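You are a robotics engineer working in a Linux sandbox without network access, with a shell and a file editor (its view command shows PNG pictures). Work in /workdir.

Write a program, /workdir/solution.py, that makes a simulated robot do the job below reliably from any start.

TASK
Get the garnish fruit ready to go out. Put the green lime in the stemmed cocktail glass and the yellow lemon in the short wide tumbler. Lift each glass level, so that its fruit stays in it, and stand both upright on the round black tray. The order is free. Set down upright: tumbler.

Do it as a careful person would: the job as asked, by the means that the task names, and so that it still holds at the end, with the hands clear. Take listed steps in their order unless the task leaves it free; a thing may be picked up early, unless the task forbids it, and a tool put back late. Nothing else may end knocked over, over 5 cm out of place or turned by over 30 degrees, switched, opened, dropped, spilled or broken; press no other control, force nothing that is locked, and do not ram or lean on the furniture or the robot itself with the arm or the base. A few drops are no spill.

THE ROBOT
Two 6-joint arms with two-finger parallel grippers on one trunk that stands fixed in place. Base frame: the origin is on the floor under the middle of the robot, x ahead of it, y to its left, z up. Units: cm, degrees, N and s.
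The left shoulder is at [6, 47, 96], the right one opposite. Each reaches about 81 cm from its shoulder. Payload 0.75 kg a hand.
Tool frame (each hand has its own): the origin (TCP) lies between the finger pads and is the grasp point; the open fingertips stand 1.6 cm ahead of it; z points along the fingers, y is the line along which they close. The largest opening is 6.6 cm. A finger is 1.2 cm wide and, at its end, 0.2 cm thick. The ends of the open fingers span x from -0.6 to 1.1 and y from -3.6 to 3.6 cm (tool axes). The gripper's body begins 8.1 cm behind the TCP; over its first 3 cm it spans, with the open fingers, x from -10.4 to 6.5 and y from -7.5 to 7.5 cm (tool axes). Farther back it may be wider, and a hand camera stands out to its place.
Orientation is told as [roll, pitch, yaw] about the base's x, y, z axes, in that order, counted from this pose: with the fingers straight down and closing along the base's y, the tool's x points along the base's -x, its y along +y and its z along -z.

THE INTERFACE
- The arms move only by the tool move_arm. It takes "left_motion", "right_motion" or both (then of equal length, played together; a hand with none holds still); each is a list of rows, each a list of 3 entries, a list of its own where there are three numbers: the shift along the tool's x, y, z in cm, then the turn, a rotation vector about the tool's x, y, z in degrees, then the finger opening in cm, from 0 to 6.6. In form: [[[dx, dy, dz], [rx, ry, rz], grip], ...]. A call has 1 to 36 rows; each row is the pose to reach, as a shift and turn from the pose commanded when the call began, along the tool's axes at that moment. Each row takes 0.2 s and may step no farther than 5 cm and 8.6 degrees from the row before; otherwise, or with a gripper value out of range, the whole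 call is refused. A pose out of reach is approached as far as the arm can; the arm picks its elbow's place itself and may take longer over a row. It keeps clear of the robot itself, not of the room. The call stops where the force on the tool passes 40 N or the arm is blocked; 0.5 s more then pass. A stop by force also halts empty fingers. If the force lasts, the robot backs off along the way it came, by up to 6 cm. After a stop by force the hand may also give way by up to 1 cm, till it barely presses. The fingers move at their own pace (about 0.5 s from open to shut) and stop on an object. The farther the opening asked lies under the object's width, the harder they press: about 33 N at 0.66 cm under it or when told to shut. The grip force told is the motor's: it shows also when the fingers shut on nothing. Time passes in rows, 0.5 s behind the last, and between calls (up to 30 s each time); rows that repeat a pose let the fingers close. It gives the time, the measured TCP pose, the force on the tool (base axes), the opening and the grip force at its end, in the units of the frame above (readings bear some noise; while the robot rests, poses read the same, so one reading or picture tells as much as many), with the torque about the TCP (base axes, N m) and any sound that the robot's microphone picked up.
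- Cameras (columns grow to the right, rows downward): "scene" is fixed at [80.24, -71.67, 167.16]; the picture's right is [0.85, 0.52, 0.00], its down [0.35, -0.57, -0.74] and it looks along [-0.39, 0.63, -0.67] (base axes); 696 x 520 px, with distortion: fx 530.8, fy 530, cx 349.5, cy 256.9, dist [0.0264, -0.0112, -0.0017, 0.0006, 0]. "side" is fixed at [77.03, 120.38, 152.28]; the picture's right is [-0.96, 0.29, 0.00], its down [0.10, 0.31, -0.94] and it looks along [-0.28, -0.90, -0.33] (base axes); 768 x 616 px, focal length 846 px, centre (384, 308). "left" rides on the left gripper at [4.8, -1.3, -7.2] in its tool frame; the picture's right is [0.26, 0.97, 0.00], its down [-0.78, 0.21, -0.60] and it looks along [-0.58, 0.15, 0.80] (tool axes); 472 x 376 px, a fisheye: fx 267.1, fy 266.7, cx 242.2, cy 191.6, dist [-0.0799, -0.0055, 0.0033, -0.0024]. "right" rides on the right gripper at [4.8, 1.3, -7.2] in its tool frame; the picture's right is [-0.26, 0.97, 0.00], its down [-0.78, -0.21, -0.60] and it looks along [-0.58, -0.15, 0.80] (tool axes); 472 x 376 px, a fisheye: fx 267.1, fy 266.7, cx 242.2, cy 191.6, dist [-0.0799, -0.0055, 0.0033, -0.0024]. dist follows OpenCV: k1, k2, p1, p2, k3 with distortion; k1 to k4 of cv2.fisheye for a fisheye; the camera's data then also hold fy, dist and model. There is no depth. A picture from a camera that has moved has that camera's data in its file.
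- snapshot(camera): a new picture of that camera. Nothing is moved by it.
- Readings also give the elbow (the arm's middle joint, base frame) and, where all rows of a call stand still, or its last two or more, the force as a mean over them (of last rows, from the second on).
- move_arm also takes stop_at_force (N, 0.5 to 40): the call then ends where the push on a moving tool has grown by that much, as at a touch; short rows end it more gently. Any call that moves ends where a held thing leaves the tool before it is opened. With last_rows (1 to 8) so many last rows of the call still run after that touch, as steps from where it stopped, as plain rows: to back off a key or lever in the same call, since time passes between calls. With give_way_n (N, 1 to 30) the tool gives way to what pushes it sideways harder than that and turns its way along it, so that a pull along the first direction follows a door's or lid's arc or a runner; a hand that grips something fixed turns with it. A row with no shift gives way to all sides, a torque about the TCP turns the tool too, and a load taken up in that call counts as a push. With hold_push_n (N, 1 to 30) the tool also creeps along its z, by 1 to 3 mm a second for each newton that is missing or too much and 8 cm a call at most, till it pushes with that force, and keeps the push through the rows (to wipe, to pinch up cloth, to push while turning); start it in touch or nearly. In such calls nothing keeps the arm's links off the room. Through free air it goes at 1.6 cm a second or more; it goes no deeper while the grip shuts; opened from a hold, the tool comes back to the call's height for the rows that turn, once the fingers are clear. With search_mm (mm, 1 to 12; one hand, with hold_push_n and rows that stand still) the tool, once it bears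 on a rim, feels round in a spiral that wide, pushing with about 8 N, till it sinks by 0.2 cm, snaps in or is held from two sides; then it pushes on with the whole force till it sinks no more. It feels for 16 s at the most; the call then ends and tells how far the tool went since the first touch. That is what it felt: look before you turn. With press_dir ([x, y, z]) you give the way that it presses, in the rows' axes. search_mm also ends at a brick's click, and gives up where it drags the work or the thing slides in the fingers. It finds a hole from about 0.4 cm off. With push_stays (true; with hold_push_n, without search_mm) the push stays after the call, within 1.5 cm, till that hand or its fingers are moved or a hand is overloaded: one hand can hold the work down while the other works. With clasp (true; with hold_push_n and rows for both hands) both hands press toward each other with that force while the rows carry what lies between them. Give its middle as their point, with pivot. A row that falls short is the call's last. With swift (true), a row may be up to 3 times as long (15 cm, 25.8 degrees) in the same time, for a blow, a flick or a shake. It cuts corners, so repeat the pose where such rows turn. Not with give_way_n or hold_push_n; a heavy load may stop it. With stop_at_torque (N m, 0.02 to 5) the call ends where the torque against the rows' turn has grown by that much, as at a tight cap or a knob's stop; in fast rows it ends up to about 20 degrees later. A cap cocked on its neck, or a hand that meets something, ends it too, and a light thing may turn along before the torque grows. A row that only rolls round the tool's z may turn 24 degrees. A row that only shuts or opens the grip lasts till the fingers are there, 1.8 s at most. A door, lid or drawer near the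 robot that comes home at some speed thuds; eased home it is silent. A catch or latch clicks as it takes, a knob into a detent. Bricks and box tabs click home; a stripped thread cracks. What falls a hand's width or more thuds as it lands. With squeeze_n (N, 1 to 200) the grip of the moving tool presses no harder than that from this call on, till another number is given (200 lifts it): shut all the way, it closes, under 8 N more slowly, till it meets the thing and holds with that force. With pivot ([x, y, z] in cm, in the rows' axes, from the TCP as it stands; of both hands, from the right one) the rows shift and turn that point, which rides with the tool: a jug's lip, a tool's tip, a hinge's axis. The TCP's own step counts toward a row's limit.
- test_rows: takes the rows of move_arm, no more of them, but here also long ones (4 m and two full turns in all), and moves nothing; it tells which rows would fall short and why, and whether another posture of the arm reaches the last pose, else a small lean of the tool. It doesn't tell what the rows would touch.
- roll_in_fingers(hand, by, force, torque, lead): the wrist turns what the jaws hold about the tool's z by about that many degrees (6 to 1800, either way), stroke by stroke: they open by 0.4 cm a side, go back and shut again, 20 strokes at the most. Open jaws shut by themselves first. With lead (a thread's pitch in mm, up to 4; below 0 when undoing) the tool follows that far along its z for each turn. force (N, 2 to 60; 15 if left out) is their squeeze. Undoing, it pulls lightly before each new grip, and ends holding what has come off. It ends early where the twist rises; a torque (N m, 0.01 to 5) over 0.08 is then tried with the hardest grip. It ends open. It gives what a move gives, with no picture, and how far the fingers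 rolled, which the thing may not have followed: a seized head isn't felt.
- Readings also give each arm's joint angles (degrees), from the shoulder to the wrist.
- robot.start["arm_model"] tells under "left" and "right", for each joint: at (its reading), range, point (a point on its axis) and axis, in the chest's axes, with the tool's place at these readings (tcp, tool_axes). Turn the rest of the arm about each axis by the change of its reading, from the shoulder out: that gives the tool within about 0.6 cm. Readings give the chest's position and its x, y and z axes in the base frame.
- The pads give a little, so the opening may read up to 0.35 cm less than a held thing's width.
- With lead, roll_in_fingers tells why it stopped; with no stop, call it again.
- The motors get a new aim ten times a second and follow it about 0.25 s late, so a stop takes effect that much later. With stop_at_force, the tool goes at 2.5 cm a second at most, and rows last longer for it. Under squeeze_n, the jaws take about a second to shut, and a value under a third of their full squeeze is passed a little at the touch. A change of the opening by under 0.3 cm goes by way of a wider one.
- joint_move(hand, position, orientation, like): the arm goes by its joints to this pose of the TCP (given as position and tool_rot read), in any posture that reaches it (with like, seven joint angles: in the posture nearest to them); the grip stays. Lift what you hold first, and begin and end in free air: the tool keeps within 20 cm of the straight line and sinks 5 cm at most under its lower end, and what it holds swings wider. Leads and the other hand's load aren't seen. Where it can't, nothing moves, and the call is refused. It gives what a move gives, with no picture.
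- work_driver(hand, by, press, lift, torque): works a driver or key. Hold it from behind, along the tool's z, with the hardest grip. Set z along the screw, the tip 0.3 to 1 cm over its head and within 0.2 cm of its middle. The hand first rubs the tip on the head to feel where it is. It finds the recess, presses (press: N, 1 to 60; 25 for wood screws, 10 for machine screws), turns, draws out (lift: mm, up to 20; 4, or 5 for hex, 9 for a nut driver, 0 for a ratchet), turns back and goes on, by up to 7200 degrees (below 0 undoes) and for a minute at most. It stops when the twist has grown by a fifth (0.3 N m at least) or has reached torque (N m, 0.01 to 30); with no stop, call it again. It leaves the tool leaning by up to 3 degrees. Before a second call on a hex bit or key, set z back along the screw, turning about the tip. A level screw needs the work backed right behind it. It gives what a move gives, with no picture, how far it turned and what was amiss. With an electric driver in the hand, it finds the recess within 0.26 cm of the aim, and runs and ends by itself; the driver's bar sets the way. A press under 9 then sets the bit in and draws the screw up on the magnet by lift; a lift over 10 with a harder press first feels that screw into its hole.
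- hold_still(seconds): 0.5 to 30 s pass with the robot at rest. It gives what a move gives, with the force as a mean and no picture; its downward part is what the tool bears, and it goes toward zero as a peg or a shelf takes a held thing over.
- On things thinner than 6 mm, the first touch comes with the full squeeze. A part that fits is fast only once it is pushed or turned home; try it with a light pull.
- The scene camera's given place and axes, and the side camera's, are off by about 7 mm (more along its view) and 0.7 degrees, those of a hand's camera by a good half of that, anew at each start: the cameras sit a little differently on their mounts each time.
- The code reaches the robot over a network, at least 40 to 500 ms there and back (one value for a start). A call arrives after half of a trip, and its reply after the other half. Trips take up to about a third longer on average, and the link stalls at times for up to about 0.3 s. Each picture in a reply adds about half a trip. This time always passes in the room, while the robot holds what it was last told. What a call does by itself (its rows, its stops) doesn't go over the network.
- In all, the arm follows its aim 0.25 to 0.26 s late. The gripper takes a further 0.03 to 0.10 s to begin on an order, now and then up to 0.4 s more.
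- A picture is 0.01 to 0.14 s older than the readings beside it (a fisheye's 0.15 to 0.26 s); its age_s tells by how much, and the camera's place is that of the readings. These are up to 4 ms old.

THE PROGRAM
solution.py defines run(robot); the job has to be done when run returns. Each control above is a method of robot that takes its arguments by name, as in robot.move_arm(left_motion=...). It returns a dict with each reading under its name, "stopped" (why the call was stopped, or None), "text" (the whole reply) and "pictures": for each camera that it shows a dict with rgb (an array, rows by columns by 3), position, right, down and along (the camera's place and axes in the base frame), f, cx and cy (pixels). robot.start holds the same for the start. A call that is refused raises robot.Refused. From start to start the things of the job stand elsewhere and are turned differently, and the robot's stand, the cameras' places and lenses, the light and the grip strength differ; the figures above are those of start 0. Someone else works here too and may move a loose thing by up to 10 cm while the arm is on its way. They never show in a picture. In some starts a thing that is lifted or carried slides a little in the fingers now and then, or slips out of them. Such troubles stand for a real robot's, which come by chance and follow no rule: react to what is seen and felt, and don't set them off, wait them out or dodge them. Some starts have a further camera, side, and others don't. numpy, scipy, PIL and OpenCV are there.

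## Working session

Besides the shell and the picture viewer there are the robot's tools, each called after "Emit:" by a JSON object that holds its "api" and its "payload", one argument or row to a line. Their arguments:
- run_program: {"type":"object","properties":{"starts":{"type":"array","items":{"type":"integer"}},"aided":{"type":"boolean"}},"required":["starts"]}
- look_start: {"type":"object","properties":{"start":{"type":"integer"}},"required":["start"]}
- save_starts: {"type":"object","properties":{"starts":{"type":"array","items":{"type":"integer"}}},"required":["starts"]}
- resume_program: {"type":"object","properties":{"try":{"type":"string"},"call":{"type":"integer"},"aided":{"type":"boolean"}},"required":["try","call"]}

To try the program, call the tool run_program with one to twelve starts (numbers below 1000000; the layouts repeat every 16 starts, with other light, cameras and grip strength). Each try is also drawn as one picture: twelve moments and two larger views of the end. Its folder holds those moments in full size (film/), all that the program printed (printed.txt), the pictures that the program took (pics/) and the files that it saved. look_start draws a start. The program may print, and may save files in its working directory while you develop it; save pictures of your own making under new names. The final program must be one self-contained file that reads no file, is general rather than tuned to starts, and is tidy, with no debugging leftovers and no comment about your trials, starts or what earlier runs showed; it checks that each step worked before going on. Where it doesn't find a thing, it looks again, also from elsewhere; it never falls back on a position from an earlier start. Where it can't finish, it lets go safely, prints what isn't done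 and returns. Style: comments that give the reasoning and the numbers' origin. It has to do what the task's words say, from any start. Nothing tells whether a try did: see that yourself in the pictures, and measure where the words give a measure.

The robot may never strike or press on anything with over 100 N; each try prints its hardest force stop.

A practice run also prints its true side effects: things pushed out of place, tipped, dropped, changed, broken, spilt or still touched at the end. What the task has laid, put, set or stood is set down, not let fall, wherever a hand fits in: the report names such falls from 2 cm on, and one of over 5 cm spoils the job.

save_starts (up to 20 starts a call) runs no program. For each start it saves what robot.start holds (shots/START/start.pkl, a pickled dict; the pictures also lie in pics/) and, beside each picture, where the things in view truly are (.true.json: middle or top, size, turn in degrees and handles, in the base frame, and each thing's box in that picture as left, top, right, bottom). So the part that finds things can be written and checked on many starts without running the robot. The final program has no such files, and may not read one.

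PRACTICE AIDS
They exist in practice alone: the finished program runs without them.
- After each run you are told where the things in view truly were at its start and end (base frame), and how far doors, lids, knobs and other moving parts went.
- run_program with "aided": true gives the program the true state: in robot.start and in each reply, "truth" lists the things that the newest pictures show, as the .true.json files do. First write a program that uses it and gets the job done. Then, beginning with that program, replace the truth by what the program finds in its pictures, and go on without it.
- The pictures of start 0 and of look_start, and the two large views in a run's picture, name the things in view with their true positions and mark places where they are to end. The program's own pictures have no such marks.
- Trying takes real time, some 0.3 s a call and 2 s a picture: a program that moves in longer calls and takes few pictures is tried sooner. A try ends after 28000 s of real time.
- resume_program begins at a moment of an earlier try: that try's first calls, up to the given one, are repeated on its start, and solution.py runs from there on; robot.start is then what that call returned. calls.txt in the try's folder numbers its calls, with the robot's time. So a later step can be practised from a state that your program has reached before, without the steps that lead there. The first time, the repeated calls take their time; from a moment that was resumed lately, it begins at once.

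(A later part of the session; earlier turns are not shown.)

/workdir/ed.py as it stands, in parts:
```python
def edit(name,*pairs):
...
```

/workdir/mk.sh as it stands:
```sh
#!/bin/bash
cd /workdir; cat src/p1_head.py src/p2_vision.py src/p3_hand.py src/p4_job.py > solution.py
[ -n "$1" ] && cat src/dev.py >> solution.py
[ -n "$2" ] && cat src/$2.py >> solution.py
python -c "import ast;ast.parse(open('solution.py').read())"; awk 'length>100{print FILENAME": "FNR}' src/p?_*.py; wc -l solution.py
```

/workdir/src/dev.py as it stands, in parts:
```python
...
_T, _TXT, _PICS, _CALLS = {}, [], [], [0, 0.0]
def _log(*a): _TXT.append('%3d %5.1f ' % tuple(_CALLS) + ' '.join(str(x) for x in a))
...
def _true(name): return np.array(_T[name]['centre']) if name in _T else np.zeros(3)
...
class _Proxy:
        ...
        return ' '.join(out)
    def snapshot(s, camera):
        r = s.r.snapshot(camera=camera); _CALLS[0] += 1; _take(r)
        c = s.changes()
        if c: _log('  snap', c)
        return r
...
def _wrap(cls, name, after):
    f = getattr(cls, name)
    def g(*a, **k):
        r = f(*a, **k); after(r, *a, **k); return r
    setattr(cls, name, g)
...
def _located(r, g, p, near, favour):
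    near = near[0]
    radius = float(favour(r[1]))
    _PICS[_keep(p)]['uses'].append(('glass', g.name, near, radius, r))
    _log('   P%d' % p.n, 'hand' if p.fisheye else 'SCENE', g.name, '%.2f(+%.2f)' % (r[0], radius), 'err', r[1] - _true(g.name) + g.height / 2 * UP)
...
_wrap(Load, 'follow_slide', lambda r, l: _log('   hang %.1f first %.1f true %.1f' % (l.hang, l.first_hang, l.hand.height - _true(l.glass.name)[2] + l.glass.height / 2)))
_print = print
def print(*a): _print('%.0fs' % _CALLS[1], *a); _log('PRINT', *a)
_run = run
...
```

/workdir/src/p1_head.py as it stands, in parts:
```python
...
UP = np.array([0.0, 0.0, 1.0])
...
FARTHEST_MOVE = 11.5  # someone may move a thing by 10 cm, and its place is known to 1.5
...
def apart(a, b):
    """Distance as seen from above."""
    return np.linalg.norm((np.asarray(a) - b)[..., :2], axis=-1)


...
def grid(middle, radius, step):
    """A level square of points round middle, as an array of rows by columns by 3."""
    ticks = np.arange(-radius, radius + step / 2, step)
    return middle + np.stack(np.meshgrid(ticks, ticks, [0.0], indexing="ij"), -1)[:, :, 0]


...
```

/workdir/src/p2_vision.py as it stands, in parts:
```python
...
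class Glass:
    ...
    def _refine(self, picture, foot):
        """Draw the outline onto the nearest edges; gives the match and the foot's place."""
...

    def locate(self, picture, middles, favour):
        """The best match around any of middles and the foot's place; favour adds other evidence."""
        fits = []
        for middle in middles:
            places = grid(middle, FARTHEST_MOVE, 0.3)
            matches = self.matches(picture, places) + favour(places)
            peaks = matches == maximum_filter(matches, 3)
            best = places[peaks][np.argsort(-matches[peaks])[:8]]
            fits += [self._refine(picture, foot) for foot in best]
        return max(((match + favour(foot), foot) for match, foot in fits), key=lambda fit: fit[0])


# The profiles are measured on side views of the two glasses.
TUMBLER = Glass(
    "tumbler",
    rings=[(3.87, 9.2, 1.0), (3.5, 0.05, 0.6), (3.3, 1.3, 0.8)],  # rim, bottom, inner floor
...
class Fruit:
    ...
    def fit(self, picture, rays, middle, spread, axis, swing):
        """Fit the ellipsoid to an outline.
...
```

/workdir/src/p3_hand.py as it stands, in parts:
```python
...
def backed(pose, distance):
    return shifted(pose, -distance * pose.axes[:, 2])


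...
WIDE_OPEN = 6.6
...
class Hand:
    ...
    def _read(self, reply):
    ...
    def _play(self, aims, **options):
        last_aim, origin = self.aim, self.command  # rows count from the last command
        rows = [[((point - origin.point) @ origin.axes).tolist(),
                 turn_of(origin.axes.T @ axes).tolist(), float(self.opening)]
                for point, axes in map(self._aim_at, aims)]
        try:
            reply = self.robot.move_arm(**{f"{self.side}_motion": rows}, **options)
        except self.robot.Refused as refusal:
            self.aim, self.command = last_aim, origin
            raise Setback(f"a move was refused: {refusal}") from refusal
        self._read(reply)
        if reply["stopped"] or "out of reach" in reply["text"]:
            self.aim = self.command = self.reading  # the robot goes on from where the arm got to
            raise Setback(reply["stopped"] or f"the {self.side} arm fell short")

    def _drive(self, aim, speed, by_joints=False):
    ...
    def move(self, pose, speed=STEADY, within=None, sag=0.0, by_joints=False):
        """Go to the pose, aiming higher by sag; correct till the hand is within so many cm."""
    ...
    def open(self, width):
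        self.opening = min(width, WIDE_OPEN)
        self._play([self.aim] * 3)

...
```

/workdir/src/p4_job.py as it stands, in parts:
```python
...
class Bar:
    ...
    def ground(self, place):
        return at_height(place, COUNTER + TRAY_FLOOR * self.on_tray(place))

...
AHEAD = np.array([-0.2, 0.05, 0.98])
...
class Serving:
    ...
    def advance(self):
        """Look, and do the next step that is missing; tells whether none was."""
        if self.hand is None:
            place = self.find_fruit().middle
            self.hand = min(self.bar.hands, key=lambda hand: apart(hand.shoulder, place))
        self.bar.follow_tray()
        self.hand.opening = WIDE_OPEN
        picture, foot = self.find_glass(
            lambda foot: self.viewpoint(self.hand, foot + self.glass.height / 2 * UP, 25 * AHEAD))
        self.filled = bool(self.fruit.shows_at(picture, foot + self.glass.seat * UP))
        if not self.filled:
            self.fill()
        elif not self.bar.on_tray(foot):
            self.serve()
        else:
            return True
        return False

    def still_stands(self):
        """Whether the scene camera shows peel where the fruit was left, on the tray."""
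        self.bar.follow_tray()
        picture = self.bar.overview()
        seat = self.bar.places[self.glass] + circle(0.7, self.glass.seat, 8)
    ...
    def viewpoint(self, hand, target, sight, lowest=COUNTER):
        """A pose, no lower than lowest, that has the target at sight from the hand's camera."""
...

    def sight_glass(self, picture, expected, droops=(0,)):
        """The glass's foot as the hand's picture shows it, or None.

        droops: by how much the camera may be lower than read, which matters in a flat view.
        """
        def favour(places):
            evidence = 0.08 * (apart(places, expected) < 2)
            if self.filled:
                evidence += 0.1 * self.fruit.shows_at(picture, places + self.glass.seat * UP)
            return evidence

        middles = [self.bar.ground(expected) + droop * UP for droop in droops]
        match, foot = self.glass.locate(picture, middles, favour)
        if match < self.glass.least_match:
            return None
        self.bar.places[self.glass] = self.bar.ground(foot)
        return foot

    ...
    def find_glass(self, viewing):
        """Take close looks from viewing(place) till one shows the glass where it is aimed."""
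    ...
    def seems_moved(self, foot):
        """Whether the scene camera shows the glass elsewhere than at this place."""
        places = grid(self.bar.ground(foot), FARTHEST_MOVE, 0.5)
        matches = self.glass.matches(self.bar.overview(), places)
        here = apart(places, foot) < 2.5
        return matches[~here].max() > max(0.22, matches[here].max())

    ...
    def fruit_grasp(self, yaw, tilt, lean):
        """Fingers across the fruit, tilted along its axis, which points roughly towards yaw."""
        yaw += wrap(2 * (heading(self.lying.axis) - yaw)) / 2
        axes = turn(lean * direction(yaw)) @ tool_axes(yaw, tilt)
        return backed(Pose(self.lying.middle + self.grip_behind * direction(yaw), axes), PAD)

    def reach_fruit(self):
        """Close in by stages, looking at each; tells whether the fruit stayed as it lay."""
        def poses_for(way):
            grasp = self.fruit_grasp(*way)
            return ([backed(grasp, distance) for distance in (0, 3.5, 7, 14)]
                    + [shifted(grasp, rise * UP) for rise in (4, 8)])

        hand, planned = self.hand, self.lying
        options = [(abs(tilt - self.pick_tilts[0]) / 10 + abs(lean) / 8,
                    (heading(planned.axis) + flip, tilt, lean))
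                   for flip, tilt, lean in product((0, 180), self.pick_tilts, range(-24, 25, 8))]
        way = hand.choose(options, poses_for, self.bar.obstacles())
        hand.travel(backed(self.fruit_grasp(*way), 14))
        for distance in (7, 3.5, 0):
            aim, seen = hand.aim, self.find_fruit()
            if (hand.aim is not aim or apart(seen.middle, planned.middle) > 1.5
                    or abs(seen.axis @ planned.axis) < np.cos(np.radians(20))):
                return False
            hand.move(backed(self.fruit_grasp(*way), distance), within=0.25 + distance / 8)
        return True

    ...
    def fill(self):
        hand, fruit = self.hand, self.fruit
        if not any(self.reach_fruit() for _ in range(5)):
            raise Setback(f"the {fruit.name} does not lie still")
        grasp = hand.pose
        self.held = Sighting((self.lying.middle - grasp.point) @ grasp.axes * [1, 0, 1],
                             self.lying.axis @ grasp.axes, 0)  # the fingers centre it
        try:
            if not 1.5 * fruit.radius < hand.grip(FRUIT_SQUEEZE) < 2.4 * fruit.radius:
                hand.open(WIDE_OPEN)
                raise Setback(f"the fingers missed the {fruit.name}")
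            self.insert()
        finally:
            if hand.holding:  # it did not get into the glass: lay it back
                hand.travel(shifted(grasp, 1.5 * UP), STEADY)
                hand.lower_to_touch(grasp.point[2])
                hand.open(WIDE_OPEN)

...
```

```bash
cd /workdir && python ev.py '021*'; awk '$1>=22 && $1<=60' runs/021_start108/log.txt | cut -c1-230
```

```text
021_start103 tilt 3 1 clear 1.4 1.3 high 5.3 4.2 | 52 insert lemo[ 0.3 -0.8 -4.1]
021_start104 tilt 3 1 clear 1.3 1.3 high 3.9 3.9 | 52 insert lemo[ 0.4 -0.6 -3.7] | 117 reach_fruit cock[-5.2 -4.3  0. ] | 118 reach_fruit cock[-2.1 -1.7  0.1]
021_start105 tilt 2 2 clear 1.7 1.5 high 4.6 4.2 | 63 insert lemo[ 0.5  0.1 -3.6]
021_start106 tilt 4 8 clear 1.5 2.1 high 4.3 5.0 | 58 insert lemo[ 4.3  7.2 -4.2] | 99 insert lemo[-0.3  0.  -3.1] | 204 insert lime[ 0.7  0.2 -1. ] | 261 serve lime[ 1.1 -0.6 -0.9] | 261 serve cock[ 0.4 -0.2 -1. ]
021_start108 tilt 4 clear 1.5 high 4.1 | 46 find_glass lemo[ 16.3 -13.  -14.5] | 47 fill lemo[ 6.8 -0.2 -5.8]
021_start109 tilt 2 3 clear 1.4 1.1 high 4.0 4.0 | 61 insert lemo[ 0.2  0.4 -3.7] | 173 insert lime[ 0.8  0.3 -1.1]
021_start110 tilt 1 4 clear 1.0 1.3 high 5.1 3.9 | 49 insert lemo[-0.5  0.4 -3.1]
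021_start111 tilt 2 3 clear 1.5 1.3 high 4.3 4.0 | 52 insert lemo[-0.1  0.2 -3.9] | 132 lime slid 0.8
 22  37.4 l fill/reach_fruit  5 [ 32.4  48.9 104.2] e [-0.  -0.1  0. ] F7 w 6.6 q [ 26 105  48]  
 23  37.4    P12 hand lemon err [-0.4   0.61 -0.84] yaw -1 rise 2/0 mis 0.019
 24  39.0 l fill/reach_fruit  3 [ 32.3  49.9 104.2] e [ 0.  -0.1  0. ] F16 w 6.6 q [ 24 107  44]  
 25  39.0    P13 hand lemon err [-0.39  0.68 -0.82] yaw -2 rise 2/0 mis 0.020
 26  40.9 l fill/reach_fruit  6 [30.4 46.1 99. ] e [-0.1  0.2  0.2] F14 w 6.6 q [25 96 43]  
 27  40.9    P14 hand lemon err [-0.39  0.69 -0.8 ] yaw -2 rise 2/0 mis 0.016
 28  42.7 l fill/reach_fruit  4 [29.5 44.  96.2] e [-0.1  0.1  0. ] F15 w 6.6 q [26 89 42]  
 29  42.7    P15 hand lemon err [-0.36  0.72 -0.73] yaw -3 rise 2/0 mis 0.017
 30  44.3 l fill/reach_fruit  4 [28.5 42.1 93.6] e [-0.1  0.1  0.1] F8 w 6.6 q [28 83 42]  
 31  46.3 l fill grip 5 [28.5 41.9 93.4] e [-0.1 -0.  -0. ] F6 w 5.3 q [28 83 42] lemo[28.0, 39.7, 92.9, 3] 
 31  46.3 INJECT insert/close_in [ 6.23 -2.12  0.  ]
 32  49.3 l find_glass/find_glass  12 [ 28.5  42.  109.8] e [ 0.   0.1 -0.2] F10 w 5.3 q [ 30 111  59] lemo[27.7, 40.0, 109.2, 3] 
 33  55.5 l find_glass/find_glass  28 [ 50.9  19.9 109.9] e [-0.   0.2 -0.1] F5 w 5.3 q [-9 73 17] lemo[51.0, 20.2, 107.2, 66] 
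 34  56.9 l find_glass/find_glass  4 [ 50.8  19.8 106.4] e [-0.1  0.2 -0.2] F26 w 5.3 q [-10  67  17] lemo[50.9, 20.3, 103.6, 65] 
 35  56.9    P16 hand tumbler 0.34(+0.00) err [ 0.73  0.79 -1.2 ]
 36  58.6 l find_glass/find_glass  4 [ 50.8  20.  110. ] e [-0.   0.2  0. ] F25 w 5.3 q [-10  75  17] lemo[50.9, 20.4, 107.3, 65] 
 37  60.2 l find_glass/find_glass  5 [ 45.2  22.6 109.8] e [-0.2  0.1 -0.2] F22 w 5.3 q [-11  70  20] lemo[45.4, 23.1, 107.0, 65] 
 38  61.6 l find_glass/find_glass  4 [ 45.2  22.6 106.4] e [-0.2  0.1 -0.2] F18 w 5.3 q [-11  63  21] lemo[45.4, 23.0, 103.6, 66] 
 39  61.6    P17 hand tumbler 0.42(+0.08) err [ 0.46 -0.43  0.01]
 39  61.6 INJECT close_in/find_glass [ 3.25 -3.3   0.  ]
 39  61.6    P17 hand lemon err [ 0.48 -0.55  0.62] yaw 3 rise 63/66 mis 0.011
 40  63.1 l close_in/close_in  3 [ 45.2  22.7 108.6] e [ 0.   0.1 -0.1] F15 w 5.3 q [-11  67  20] lemo[45.4, 23.1, 105.8, 65] 
 41  65.3 l close_in/close_in  8 [ 52.9  28.  108.4] e [-0.3 -0.  -0.3] F15 w 5.3 q [-3 38  2] lemo[53.9, 28.2, 105.7, 85] 
 42  66.9 l close_in/close_in  5 [ 53.   28.  105.4] e [-0.1  0.  -0.3] F7 w 5.3 q [-3 31  2] lemo[54.2, 28.3, 102.8, 86] 
 43  66.9    P18 hand tumbler 0.22(+0.00) err [ -2.76 -13.48   0.06]
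 45  68.9 l find_glass/find_glass  4 [ 53.1  28.2 109.6] e [ 0.1  0.1 -0.4] F11 w 5.2 q [-4 40  2] lemo[54.4, 28.2, 106.6, 83] 
 46  70.7 l find_glass/find_glass  8 [ 50.6  22.5 108.9] e [ 2.8  4.1 -1.1] F23 w 4.15 q [-7 58 11] lemo[70.7, 15.2, 92.1, 81] stopped in row 7 (left hand): the held thing left the tool; the commanded pose is now the measured one 
 47  77.3 l fill  30 [ 28.2  42.5 110.3] e [-0.3  0.4  0.3] F15 w 0.0 q [ 31 111  56] lemo[77.5, 15.0, 86.3, 114] 
 48  80.1 l fill  11 [28.5 42.1 95.6] e [-0.   0.   0.5] F8 w 0.0 q [29 86 42]  
 49  81.1 l fill  2 [28.6 42.1 95.3] e [0.1 0.  0.6] F8 w 0.0 q [29 85 41]  
 50  82.1 l fill  2 [28.6 42.1 94.9] e [0.1 0.  0.5] F7 w 0.0 q [29 84 41]  
 51  83.1 l fill  2 [28.6 42.1 94.6] e [0.1 0.1 0.5] F7 w 0.0 q [29 84 40]  
 52  84.1 l fill  2 [28.5 42.1 94.2] e [0.  0.1 0.5] F8 w 0.0 q [29 83 40]  
 53  85.1 l fill  2 [28.6 42.1 93.8] e [0.1 0.1 0.5] F8 w 0.0 q [29 83 40]  
 54  86.1 l fill  2 [28.6 42.1 93.6] e [0.1 0.  0.6] F8 w 0.0 q [29 82 40]  
 55  87.7 l fill open 3 [28.5 42.  93.5] e [ 0.  -0.   0.5] F6 w 6.6 q [29 82 39]  
 55  87.7 PRINT Setback: stopped in row 7 (left hand): the held thing left the tool; the commanded pose is now the measured one.
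 57  90.4 l find_glass/find_glass  9 [ 28.2  42.4 110. ] e [-0.4  0.4  0. ] F9 w 6.6 q [ 32 110  54]  
 58  96.6 l find_glass/find_glass  28 [ 47.2  30.8 111.2] e [-0.4  0.4  1.2] F7 w 6.6 q [-2 67  1]  
 59  97.5 l find_glass/find_glass  2 [ 47.3  30.8 111.2] e [-0.4  0.4  1.2] F5 w 6.6 q [-2 67  1]  
 60  97.5    P21 hand tumbler 0.55(+0.00) err [-0.06 -0.2   0.39]
```

View /workdir/runs/021_start108/film.png

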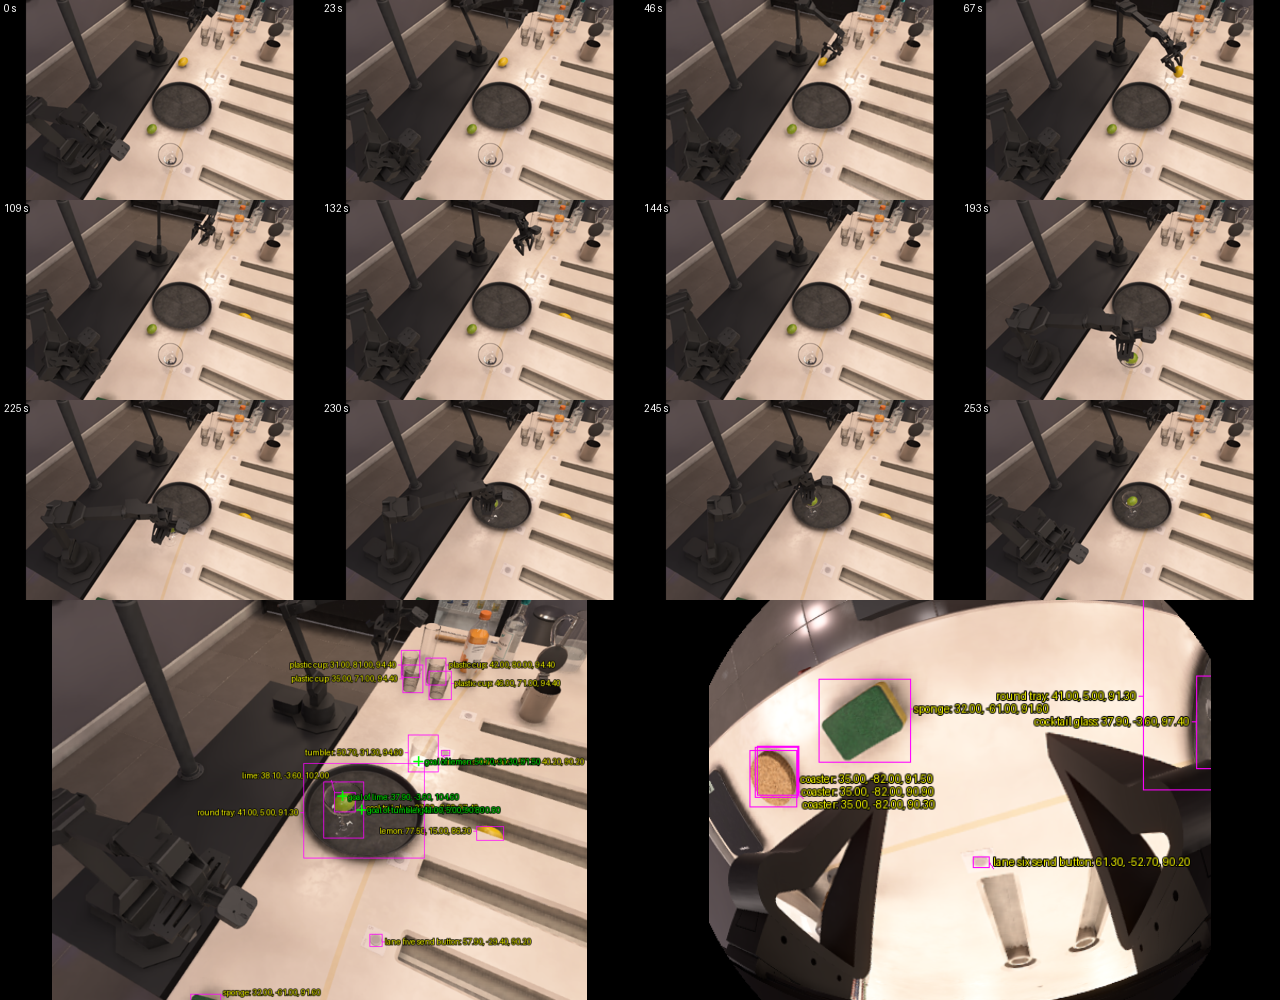

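```bash
cd /workdir && awk '$1>=30 && $1<=75' runs/021_start106/log.txt | cut -c1-200; echo; awk '$1>=112 && $1<=124' runs/021_start104/log.txt | cut -c1-200
```

```text
 30  44.9 l fill grip 5 [44.  26.4 93.6] e [-0.1  0.2  0.1] F10 w 5.4 q [48 46 90]  
 30  44.9 INJECT insert/close_in [6.55 0.39 0.  ]
 31  48.0 l find_glass/find_glass  12 [ 43.9  26.5 109.7] e [-0.   0.1 -0.3] F11 w 5.4 q [ 35  70 114] lemo[44.6, 24.4, 109.1, 1] 
 32  52.2 l find_glass/find_glass  18 [ 50.6  22.8 109.7] e [-0.1  0.2 -0.3] F20 w 5.4 q [11 67 68] lemo[50.5, 21.2, 108.1, 49] 
 33  56.5 l find_glass/find_glass  18 [ 57.5  19.  109.8] e [ 0.   0.2 -0.2] F17 w 5.4 q [-12  60  17] lemo[57.8, 18.9, 107.6, 79] 
 34  57.9 l find_glass/find_glass  4 [ 58.2  18.5 105.9] e [-0.1  0.1  0. ] F8 w 5.4 q [-13  53  18] lemo[58.6, 18.3, 103.7, 80] 
 35  57.9    P15 hand tumbler 0.20(+0.00) err [ 0.18  0.48 -1.05]
 36  57.9   snap lemo[58.6, 18.3, 103.5, 79]
 37  60.1 l find_glass/find_glass  4 [ 57.3  19.2 109.7] e [-0.   0.1 -0.3] F10 w 5.4 q [-12  60  17] lemo[57.6, 19.0, 107.5, 79] 
 38  62.1 l find_glass/find_glass  7 [ 49.4  17.4 109.9] e [ 0.1  0.2 -0.1] F11 w 5.4 q [-7 77 15] lemo[49.1, 17.4, 107.7, 65] 
 39  63.5 l find_glass/find_glass  4 [ 50.3  16.5 107. ] e [-0.1  0.2 -0. ] F8 w 5.4 q [-7 73 16] lemo[50.1, 16.5, 104.7, 65] 
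 40  63.5    P17 hand tumbler 0.28(+0.00) err [ 0.67  0.51 -0.36]
 41  65.3 l find_glass/find_glass  4 [ 49.2  17.4 109.8] e [ 0.   0.  -0.2] F11 w 5.4 q [-7 78 15] lemo[48.9, 17.4, 107.5, 64] 
 42  66.8 l find_glass/find_glass  4 [ 52.8  18.4 109.6] e [-0.2 -0.2 -0.4] F24 w 5.4 q [-8 72 15] lemo[52.7, 18.3, 107.3, 69] 
 43  68.2 l find_glass/find_glass  4 [ 53.6  17.9 106.4] e [-0.2 -0.2 -0.2] F8 w 5.4 q [-9 66 16] lemo[53.6, 17.8, 104.2, 69] 
 44  68.2    P18 hand tumbler 0.34(+0.08) err [ 0.93  0.5  -0.93]
 44  68.2 INJECT close_in/find_glass [ 6.04 -2.39  0.  ]
 44  68.2    P18 hand lemon err [ 0.53 -0.08  0.41] yaw -0 rise 63/69 mis 0.012
 45  71.6 l close_in/close_in  12 [ 67.2  25.1 107. ] e [-0.2 -0.1 -0.4] F24 w 5.31 q [-1 36  0] lemo[68.1, 24.8, 104.8, 92] 
 46  73.3 l close_in/close_in  5 [ 67.2  25.1 104.3] e [-0.1 -0.1 -0.1] F9 w 5.31 q [-1 31  0] lemo[68.1, 24.8, 102.1, 93] 
 47  73.3    P19 hand tumbler 0.18(+0.00) err [  0.32 -10.74   0.18]
 48  73.3    P19 hand lemon err [ 0.37 -0.11  0.5 ] yaw -82 rise 83/93 mis 0.011
 49  75.1 l fill/insert  2 [ 67.2  25.2 104.2] e [-0.  -0.  -0.5] F26 w 5.31 q [-1 31  0]  
 50  76.1 l fill/insert  2 [ 67.2  25.1 104.6] e [-0.  -0.1 -0.5] F12 w 5.31 q [-1 31  0] lemo[68.1, 24.8, 102.5, 93] 
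 51  78.3 l fill/insert  8 [ 67.   25.2 100.2] e [-0.2 -0.  -0.1] F7 w 5.19 q [-1 23  0] lemo[68.1, 24.8, 97.7, 90] 
 52  79.4 l fill/insert  2 [67.  25.1 99.7] e [-0.2 -0.1 -0.2] F8 w 5.19 q [-1 23  0] lemo[68.1, 24.8, 97.3, 90] 
 53  80.4 l fill/insert  2 [67.1 25.1 99.4] e [-0.1 -0.1 -0.1] F7 w 5.19 q [-1 22  0] lemo[68.2, 24.7, 97.0, 90] 
 54  81.5 l fill/insert  2 [67.1 25.1 99.3] e [-0.1 -0.1  0.1] F11 w 5.19 q [ 0 22  0]  
 55  82.5 l fill/insert  2 [67.1 25.1 99.2] e [-0.1 -0.1  0.4] F19 w 5.19 q [ 0 21  0]  
 56  83.6 l fill/insert  2 [67.2 25.1 99.3] e [-0.  -0.1  0.8] F19 w 5.19 q [ 0 20  0] lemo[68.3, 24.7, 96.9, 92] 
 57  84.8 l fill/insert  2 [67.2 25.2 99.5] e [0.  0.  0.6] F18 w 5.19 q [-1 21  0] lemo[68.4, 24.8, 97.1, 91] 
 58  87.5 l fill/insert open 3 [67.2 25.3 99.5] e [0.  0.1 0.7] F5 w 5.98 q [-2 21  1] lemo[72.7, 32.0, 92.9, 18] 
 59  90.4 l fill/insert  11 [ 67.2  25.4 106.5] e [0.  0.1 0. ] F10 w 5.98 q [-2 34  0] lemo[72.8, 32.1, 92.9, 20] 
 61  92.0 l find_glass/find_glass  3 [ 66.7  25.6 110.1] e [-0.   0.1  0.1] F11 w 6.57 q [-2 39  0]  
 62  93.8 l find_glass/find_glass  6 [ 58.2  28.2 110.1] e [0.1 0.1 0.1] F20 w 6.57 q [-1 62  0]  
 63  94.8 l find_glass/find_glass  2 [ 58.   28.2 109. ] e [-0.   0.1  0.2] F25 w 6.57 q [-1 61  0]  
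 64  94.8    P22 hand tumbler 0.31(+0.00) err [0.07 0.11 0.02]
 65  96.6 l find_glass/find_glass  4 [ 53.7  29.3 110.6] e [0.  0.1 0.2] F8 w 6.57 q [-1 75  1]  
 66  96.6    P23 hand tumbler 0.40(+0.08) err [ 0.02  0.04 -0.2 ]
 66  96.6    P23 lemon shows False
 67 104.4 l fill/reach_fruit  34 [ 41.4  34.8 110.1] e [ 0.  -0.1  0.1] F14 w 6.57 q [ 38  78 102]  
 68 106.0 l fill/reach_fruit  5 [ 41.2  35.  104.2] e [-0.2  0.1  0. ] F8 w 6.57 q [40 69 95]  
 69 106.0    P24 hand lemon
 70 106.0    P25 SCENE lemon err [-0.4  -0.4   0.27] yaw -8 rise 2/20 mis 0.030
 71 108.1 l fill/reach_fruit  4 [ 41.   35.  109.9] e [-0.2  0.  -0.1] F8 w 6.57 q [ 38  78 102]  
 72 111.4 l fill/reach_fruit  13 [ 63.9  40.8 110. ] e [ 0.1 -0.1  0. ] F25 w 6.57 q [ 42  66 109]  
 73 113.2 l fill/reach_fruit  6 [ 63.8  40.9 102.5] e [-0.  -0.   0.2] F9 w 6.57 q [48 56 97]  
 74 113.2    P26 hand lemon err [-0.46  0.11 -0.33] yaw -4 rise 1/20 mis 0.014
 75 115.2 l fill/reach_fruit  6 [67.1 37.3 97.9] e [-0.   0.1  0.1] F20 w 6.57 q [ 48  46 100]  

114 158.1 r find_glass/find_glass  23 [ 43.  -31.4 113.2] e [-0.1 -0.1 -0.2] F6 w 6.6 q [-2 72  0]  
115 158.1    P46 hand cocktail glass 0.76(+0.08) err [-0.36  0.11  0.38]
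115 158.1    P46 lime shows False
116 161.3 r fill/reach_fruit  11 [ 37.4 -21.7 109.8] e [-0.   0.  -0.2] F4 w 6.6 q [-30  78  68]  
117 162.9 r fill/reach_fruit  5 [ 37.3 -21.7 105. ] e [-0.2 -0.  -0.2] F6 w 6.6 q [-31  70  73] cock[44.9, -33.6, 97.0, 0] 
118 162.9   snap cock[42.8, -35.3, 97.1, 1]
118 162.9    P47 hand lime err [-0.35  0.53  0.21] yaw 0 rise 0/0 mis 0.022
119 164.7 r fill/reach_fruit  4 [ 37.3 -21.8 109.9] e [ 0.1 -0.  -0.1] F7 w 6.6 q [-30  78  69] cock[42.5, -35.6, 97.0, 0] 
120 170.1 r fill/reach_fruit  24 [ 36.1 -23.7 110. ] e [-0.2  0.1  0. ] F15 w 6.6 q [-22  81 -33]  
121 175.6 r fill/reach_fruit  24 [ 34.9 -25.6 110.1] e [-0.2  0.1  0.1] F14 w 6.6 q [ -14   83 -134]  
122 176.9 r fill/reach_fruit  4 [ 34.9 -25.8 106.8] e [-0.2 -0.1  0.1] F14 w 6.6 q [ -14   77 -134]  
123 176.9    P48 hand lime err [-0.28  0.43  0.31] yaw -5 rise 0/0 mis 0.013
124 179.2 r fill/reach_fruit  6 [ 36.9 -25.7  99.7] e [-0.1 -0.1 -0.2] F4 w 6.6 q [ -15   65 -127]  
```

```bash
cd /workdir && python - <<'E'
from ed import edit
edit('p3_hand',("""            self.aim = self.command = self.reading  # the robot goes on from where the arm got to
""","""            self.aim = self.command = self.reading  # the robot goes on from where the arm got to
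            self._read(self.robot.hold_still(seconds=0.5))  # emptied fingers have shut by then
"""))
edit('p4_job',("""        self.hand.opening = WIDE_OPEN
        picture, foot = self.find_glass(
            lambda foot: self.viewpoint(self.hand, foot + self.glass.height / 2 * UP, 25 * AHEAD))
""","""        self.hand.opening = WIDE_OPEN
        picture, foot = self.find_glass(self.full_view)
"""),
("""    def sight_glass(self, picture, expected, droops=(0,)):
        \"\"\"The glass's foot as the hand's picture shows it, or None.

        droops: by how much the camera may be lower than read, which matters in a flat view.
        \"\"\"
""","""    def full_view(self, foot):
        \"\"\"A pose from which the empty hand sees the whole glass.\"\"\"
        return self.viewpoint(self.hand, foot + self.glass.height / 2 * UP, 25 * AHEAD)

    def sight_glass(self, picture, expected):
        \"\"\"The glass's foot as the hand's picture shows it, or None.\"\"\"
"""),
("""        middles = [self.bar.ground(expected) + droop * UP for droop in droops]
        match, foot = self.glass.locate(picture, middles, favour)
""","""        match, foot = self.glass.locate(picture, self.bar.ground(expected), favour)
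"""),
("""    def reach_fruit(self):
        \"\"\"Close in by stages, looking at each; tells whether the fruit stayed as it lay.\"\"\"
""","""    def reach_fruit(self, wary):
        \"\"\"Close in by stages, looking at each; tells whether all stayed as it was.

        wary: whether the scene camera is asked about the glass, which may get in the hand's way.
        \"\"\"
"""),
("""                return False
            hand.move(backed(self.fruit_grasp(*way), distance), within=0.25 + distance / 8)
""","""                return False
            if wary and self.seems_moved(self.bar.places[self.glass]):
                self.find_glass(self.full_view)
                return False
            hand.move(backed(self.fruit_grasp(*way), distance), within=0.25 + distance / 8)
"""),
("""        if not any(self.reach_fruit() for _ in range(5)):
""","""        # The arm may hide the glass from the scene camera, so its alarms are not heeded for ever.
        if not any(self.reach_fruit(wary=again < 3) for again in range(6)):
"""))
edit('p2_vision',("    def locate(self, picture, middles, favour):","\n\n# The profiles are measured","""    def locate(self, picture, near, favour):
        \"\"\"The best match and the foot's place; favour(places) adds other evidence.\"\"\"
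        places = grid(near, FARTHEST_MOVE, 0.3)
        matches = self.matches(picture, places) + favour(places)
        peaks = matches == maximum_filter(matches, 3)
        best = places[peaks][np.argsort(-matches[peaks])[:8]]
        fits = [self._refine(picture, foot) for foot in best]
        return max(((match + favour(foot), foot) for match, foot in fits), key=lambda fit: fit[0])
"""))
s=open('src/dev.py').read()
s=s.replace("    near = near[0]\n","")
s=s.replace("    def snapshot(s, camera):","    def hold_still(s, **k):\n        _CALLS[0] += 1; return s.r.hold_still(**k)\n    def snapshot(s, camera):")
s=s.replace("_print = print\n","_wrap(Serving, 'seems_moved', lambda r, s, foot: _log('   seems moved', r, 'P%d' % (len(_PICS) - 1), 'truly %.1f' % apart(foot, _true(s.glass.name))))\n_print = print\n")
open('src/dev.py','w').write(s)
E
cat ed.py; grep -n "droop" src/p*.py; grep -n -B3 -A14 "def locate" src/p2_vision.py; ./mk.sh dev
```

```text
def edit(name,*pairs):
    p=f'/workdir/src/{name}.py'; s=open(p).read()
    for e in pairs:
        if len(e)==2:
            assert s.count(e[0])==1,(s.count(e[0]),e[0]); s=s.replace(*e)
        else:
            assert s.count(e[0])==1,(s.count(e[0]),e[0]); a=s.index(e[0]); b=s.index(e[1],a); s=s[:a]+e[2]+s[b:]
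    open(p,'w').write(s)
292-        match = self._match(picture, (eye - foot)[None], axes, 1.2)[0]
293-        return match - 0.005 * state[2:] @ state[2:], foot
294-
295:    def locate(self, picture, near, favour):
296-        """The best match and the foot's place; favour(places) adds other evidence."""
297-        places = grid(near, FARTHEST_MOVE, 0.3)
298-        matches = self.matches(picture, places) + favour(places)
299-        peaks = matches == maximum_filter(matches, 3)
300-        best = places[peaks][np.argsort(-matches[peaks])[:8]]
301-        fits = [self._refine(picture, foot) for foot in best]
302-        return max(((match + favour(foot), foot) for match, foot in fits), key=lambda fit: fit[0])
303-
304-
305-# The profiles are measured on side views of the two glasses.
306-TUMBLER = Glass(
307-    "tumbler",
308-    rings=[(3.87, 9.2, 1.0), (3.5, 0.05, 0.6), (3.3, 1.3, 0.8)],  # rim, bottom, inner floor
309-    walls=[((3.5, 0), (3.95, 9.2), 1.0), ((3.32, 1.3), (3.72, 9.2), 0.5)],  # outside, inside
1490 solution.py
```

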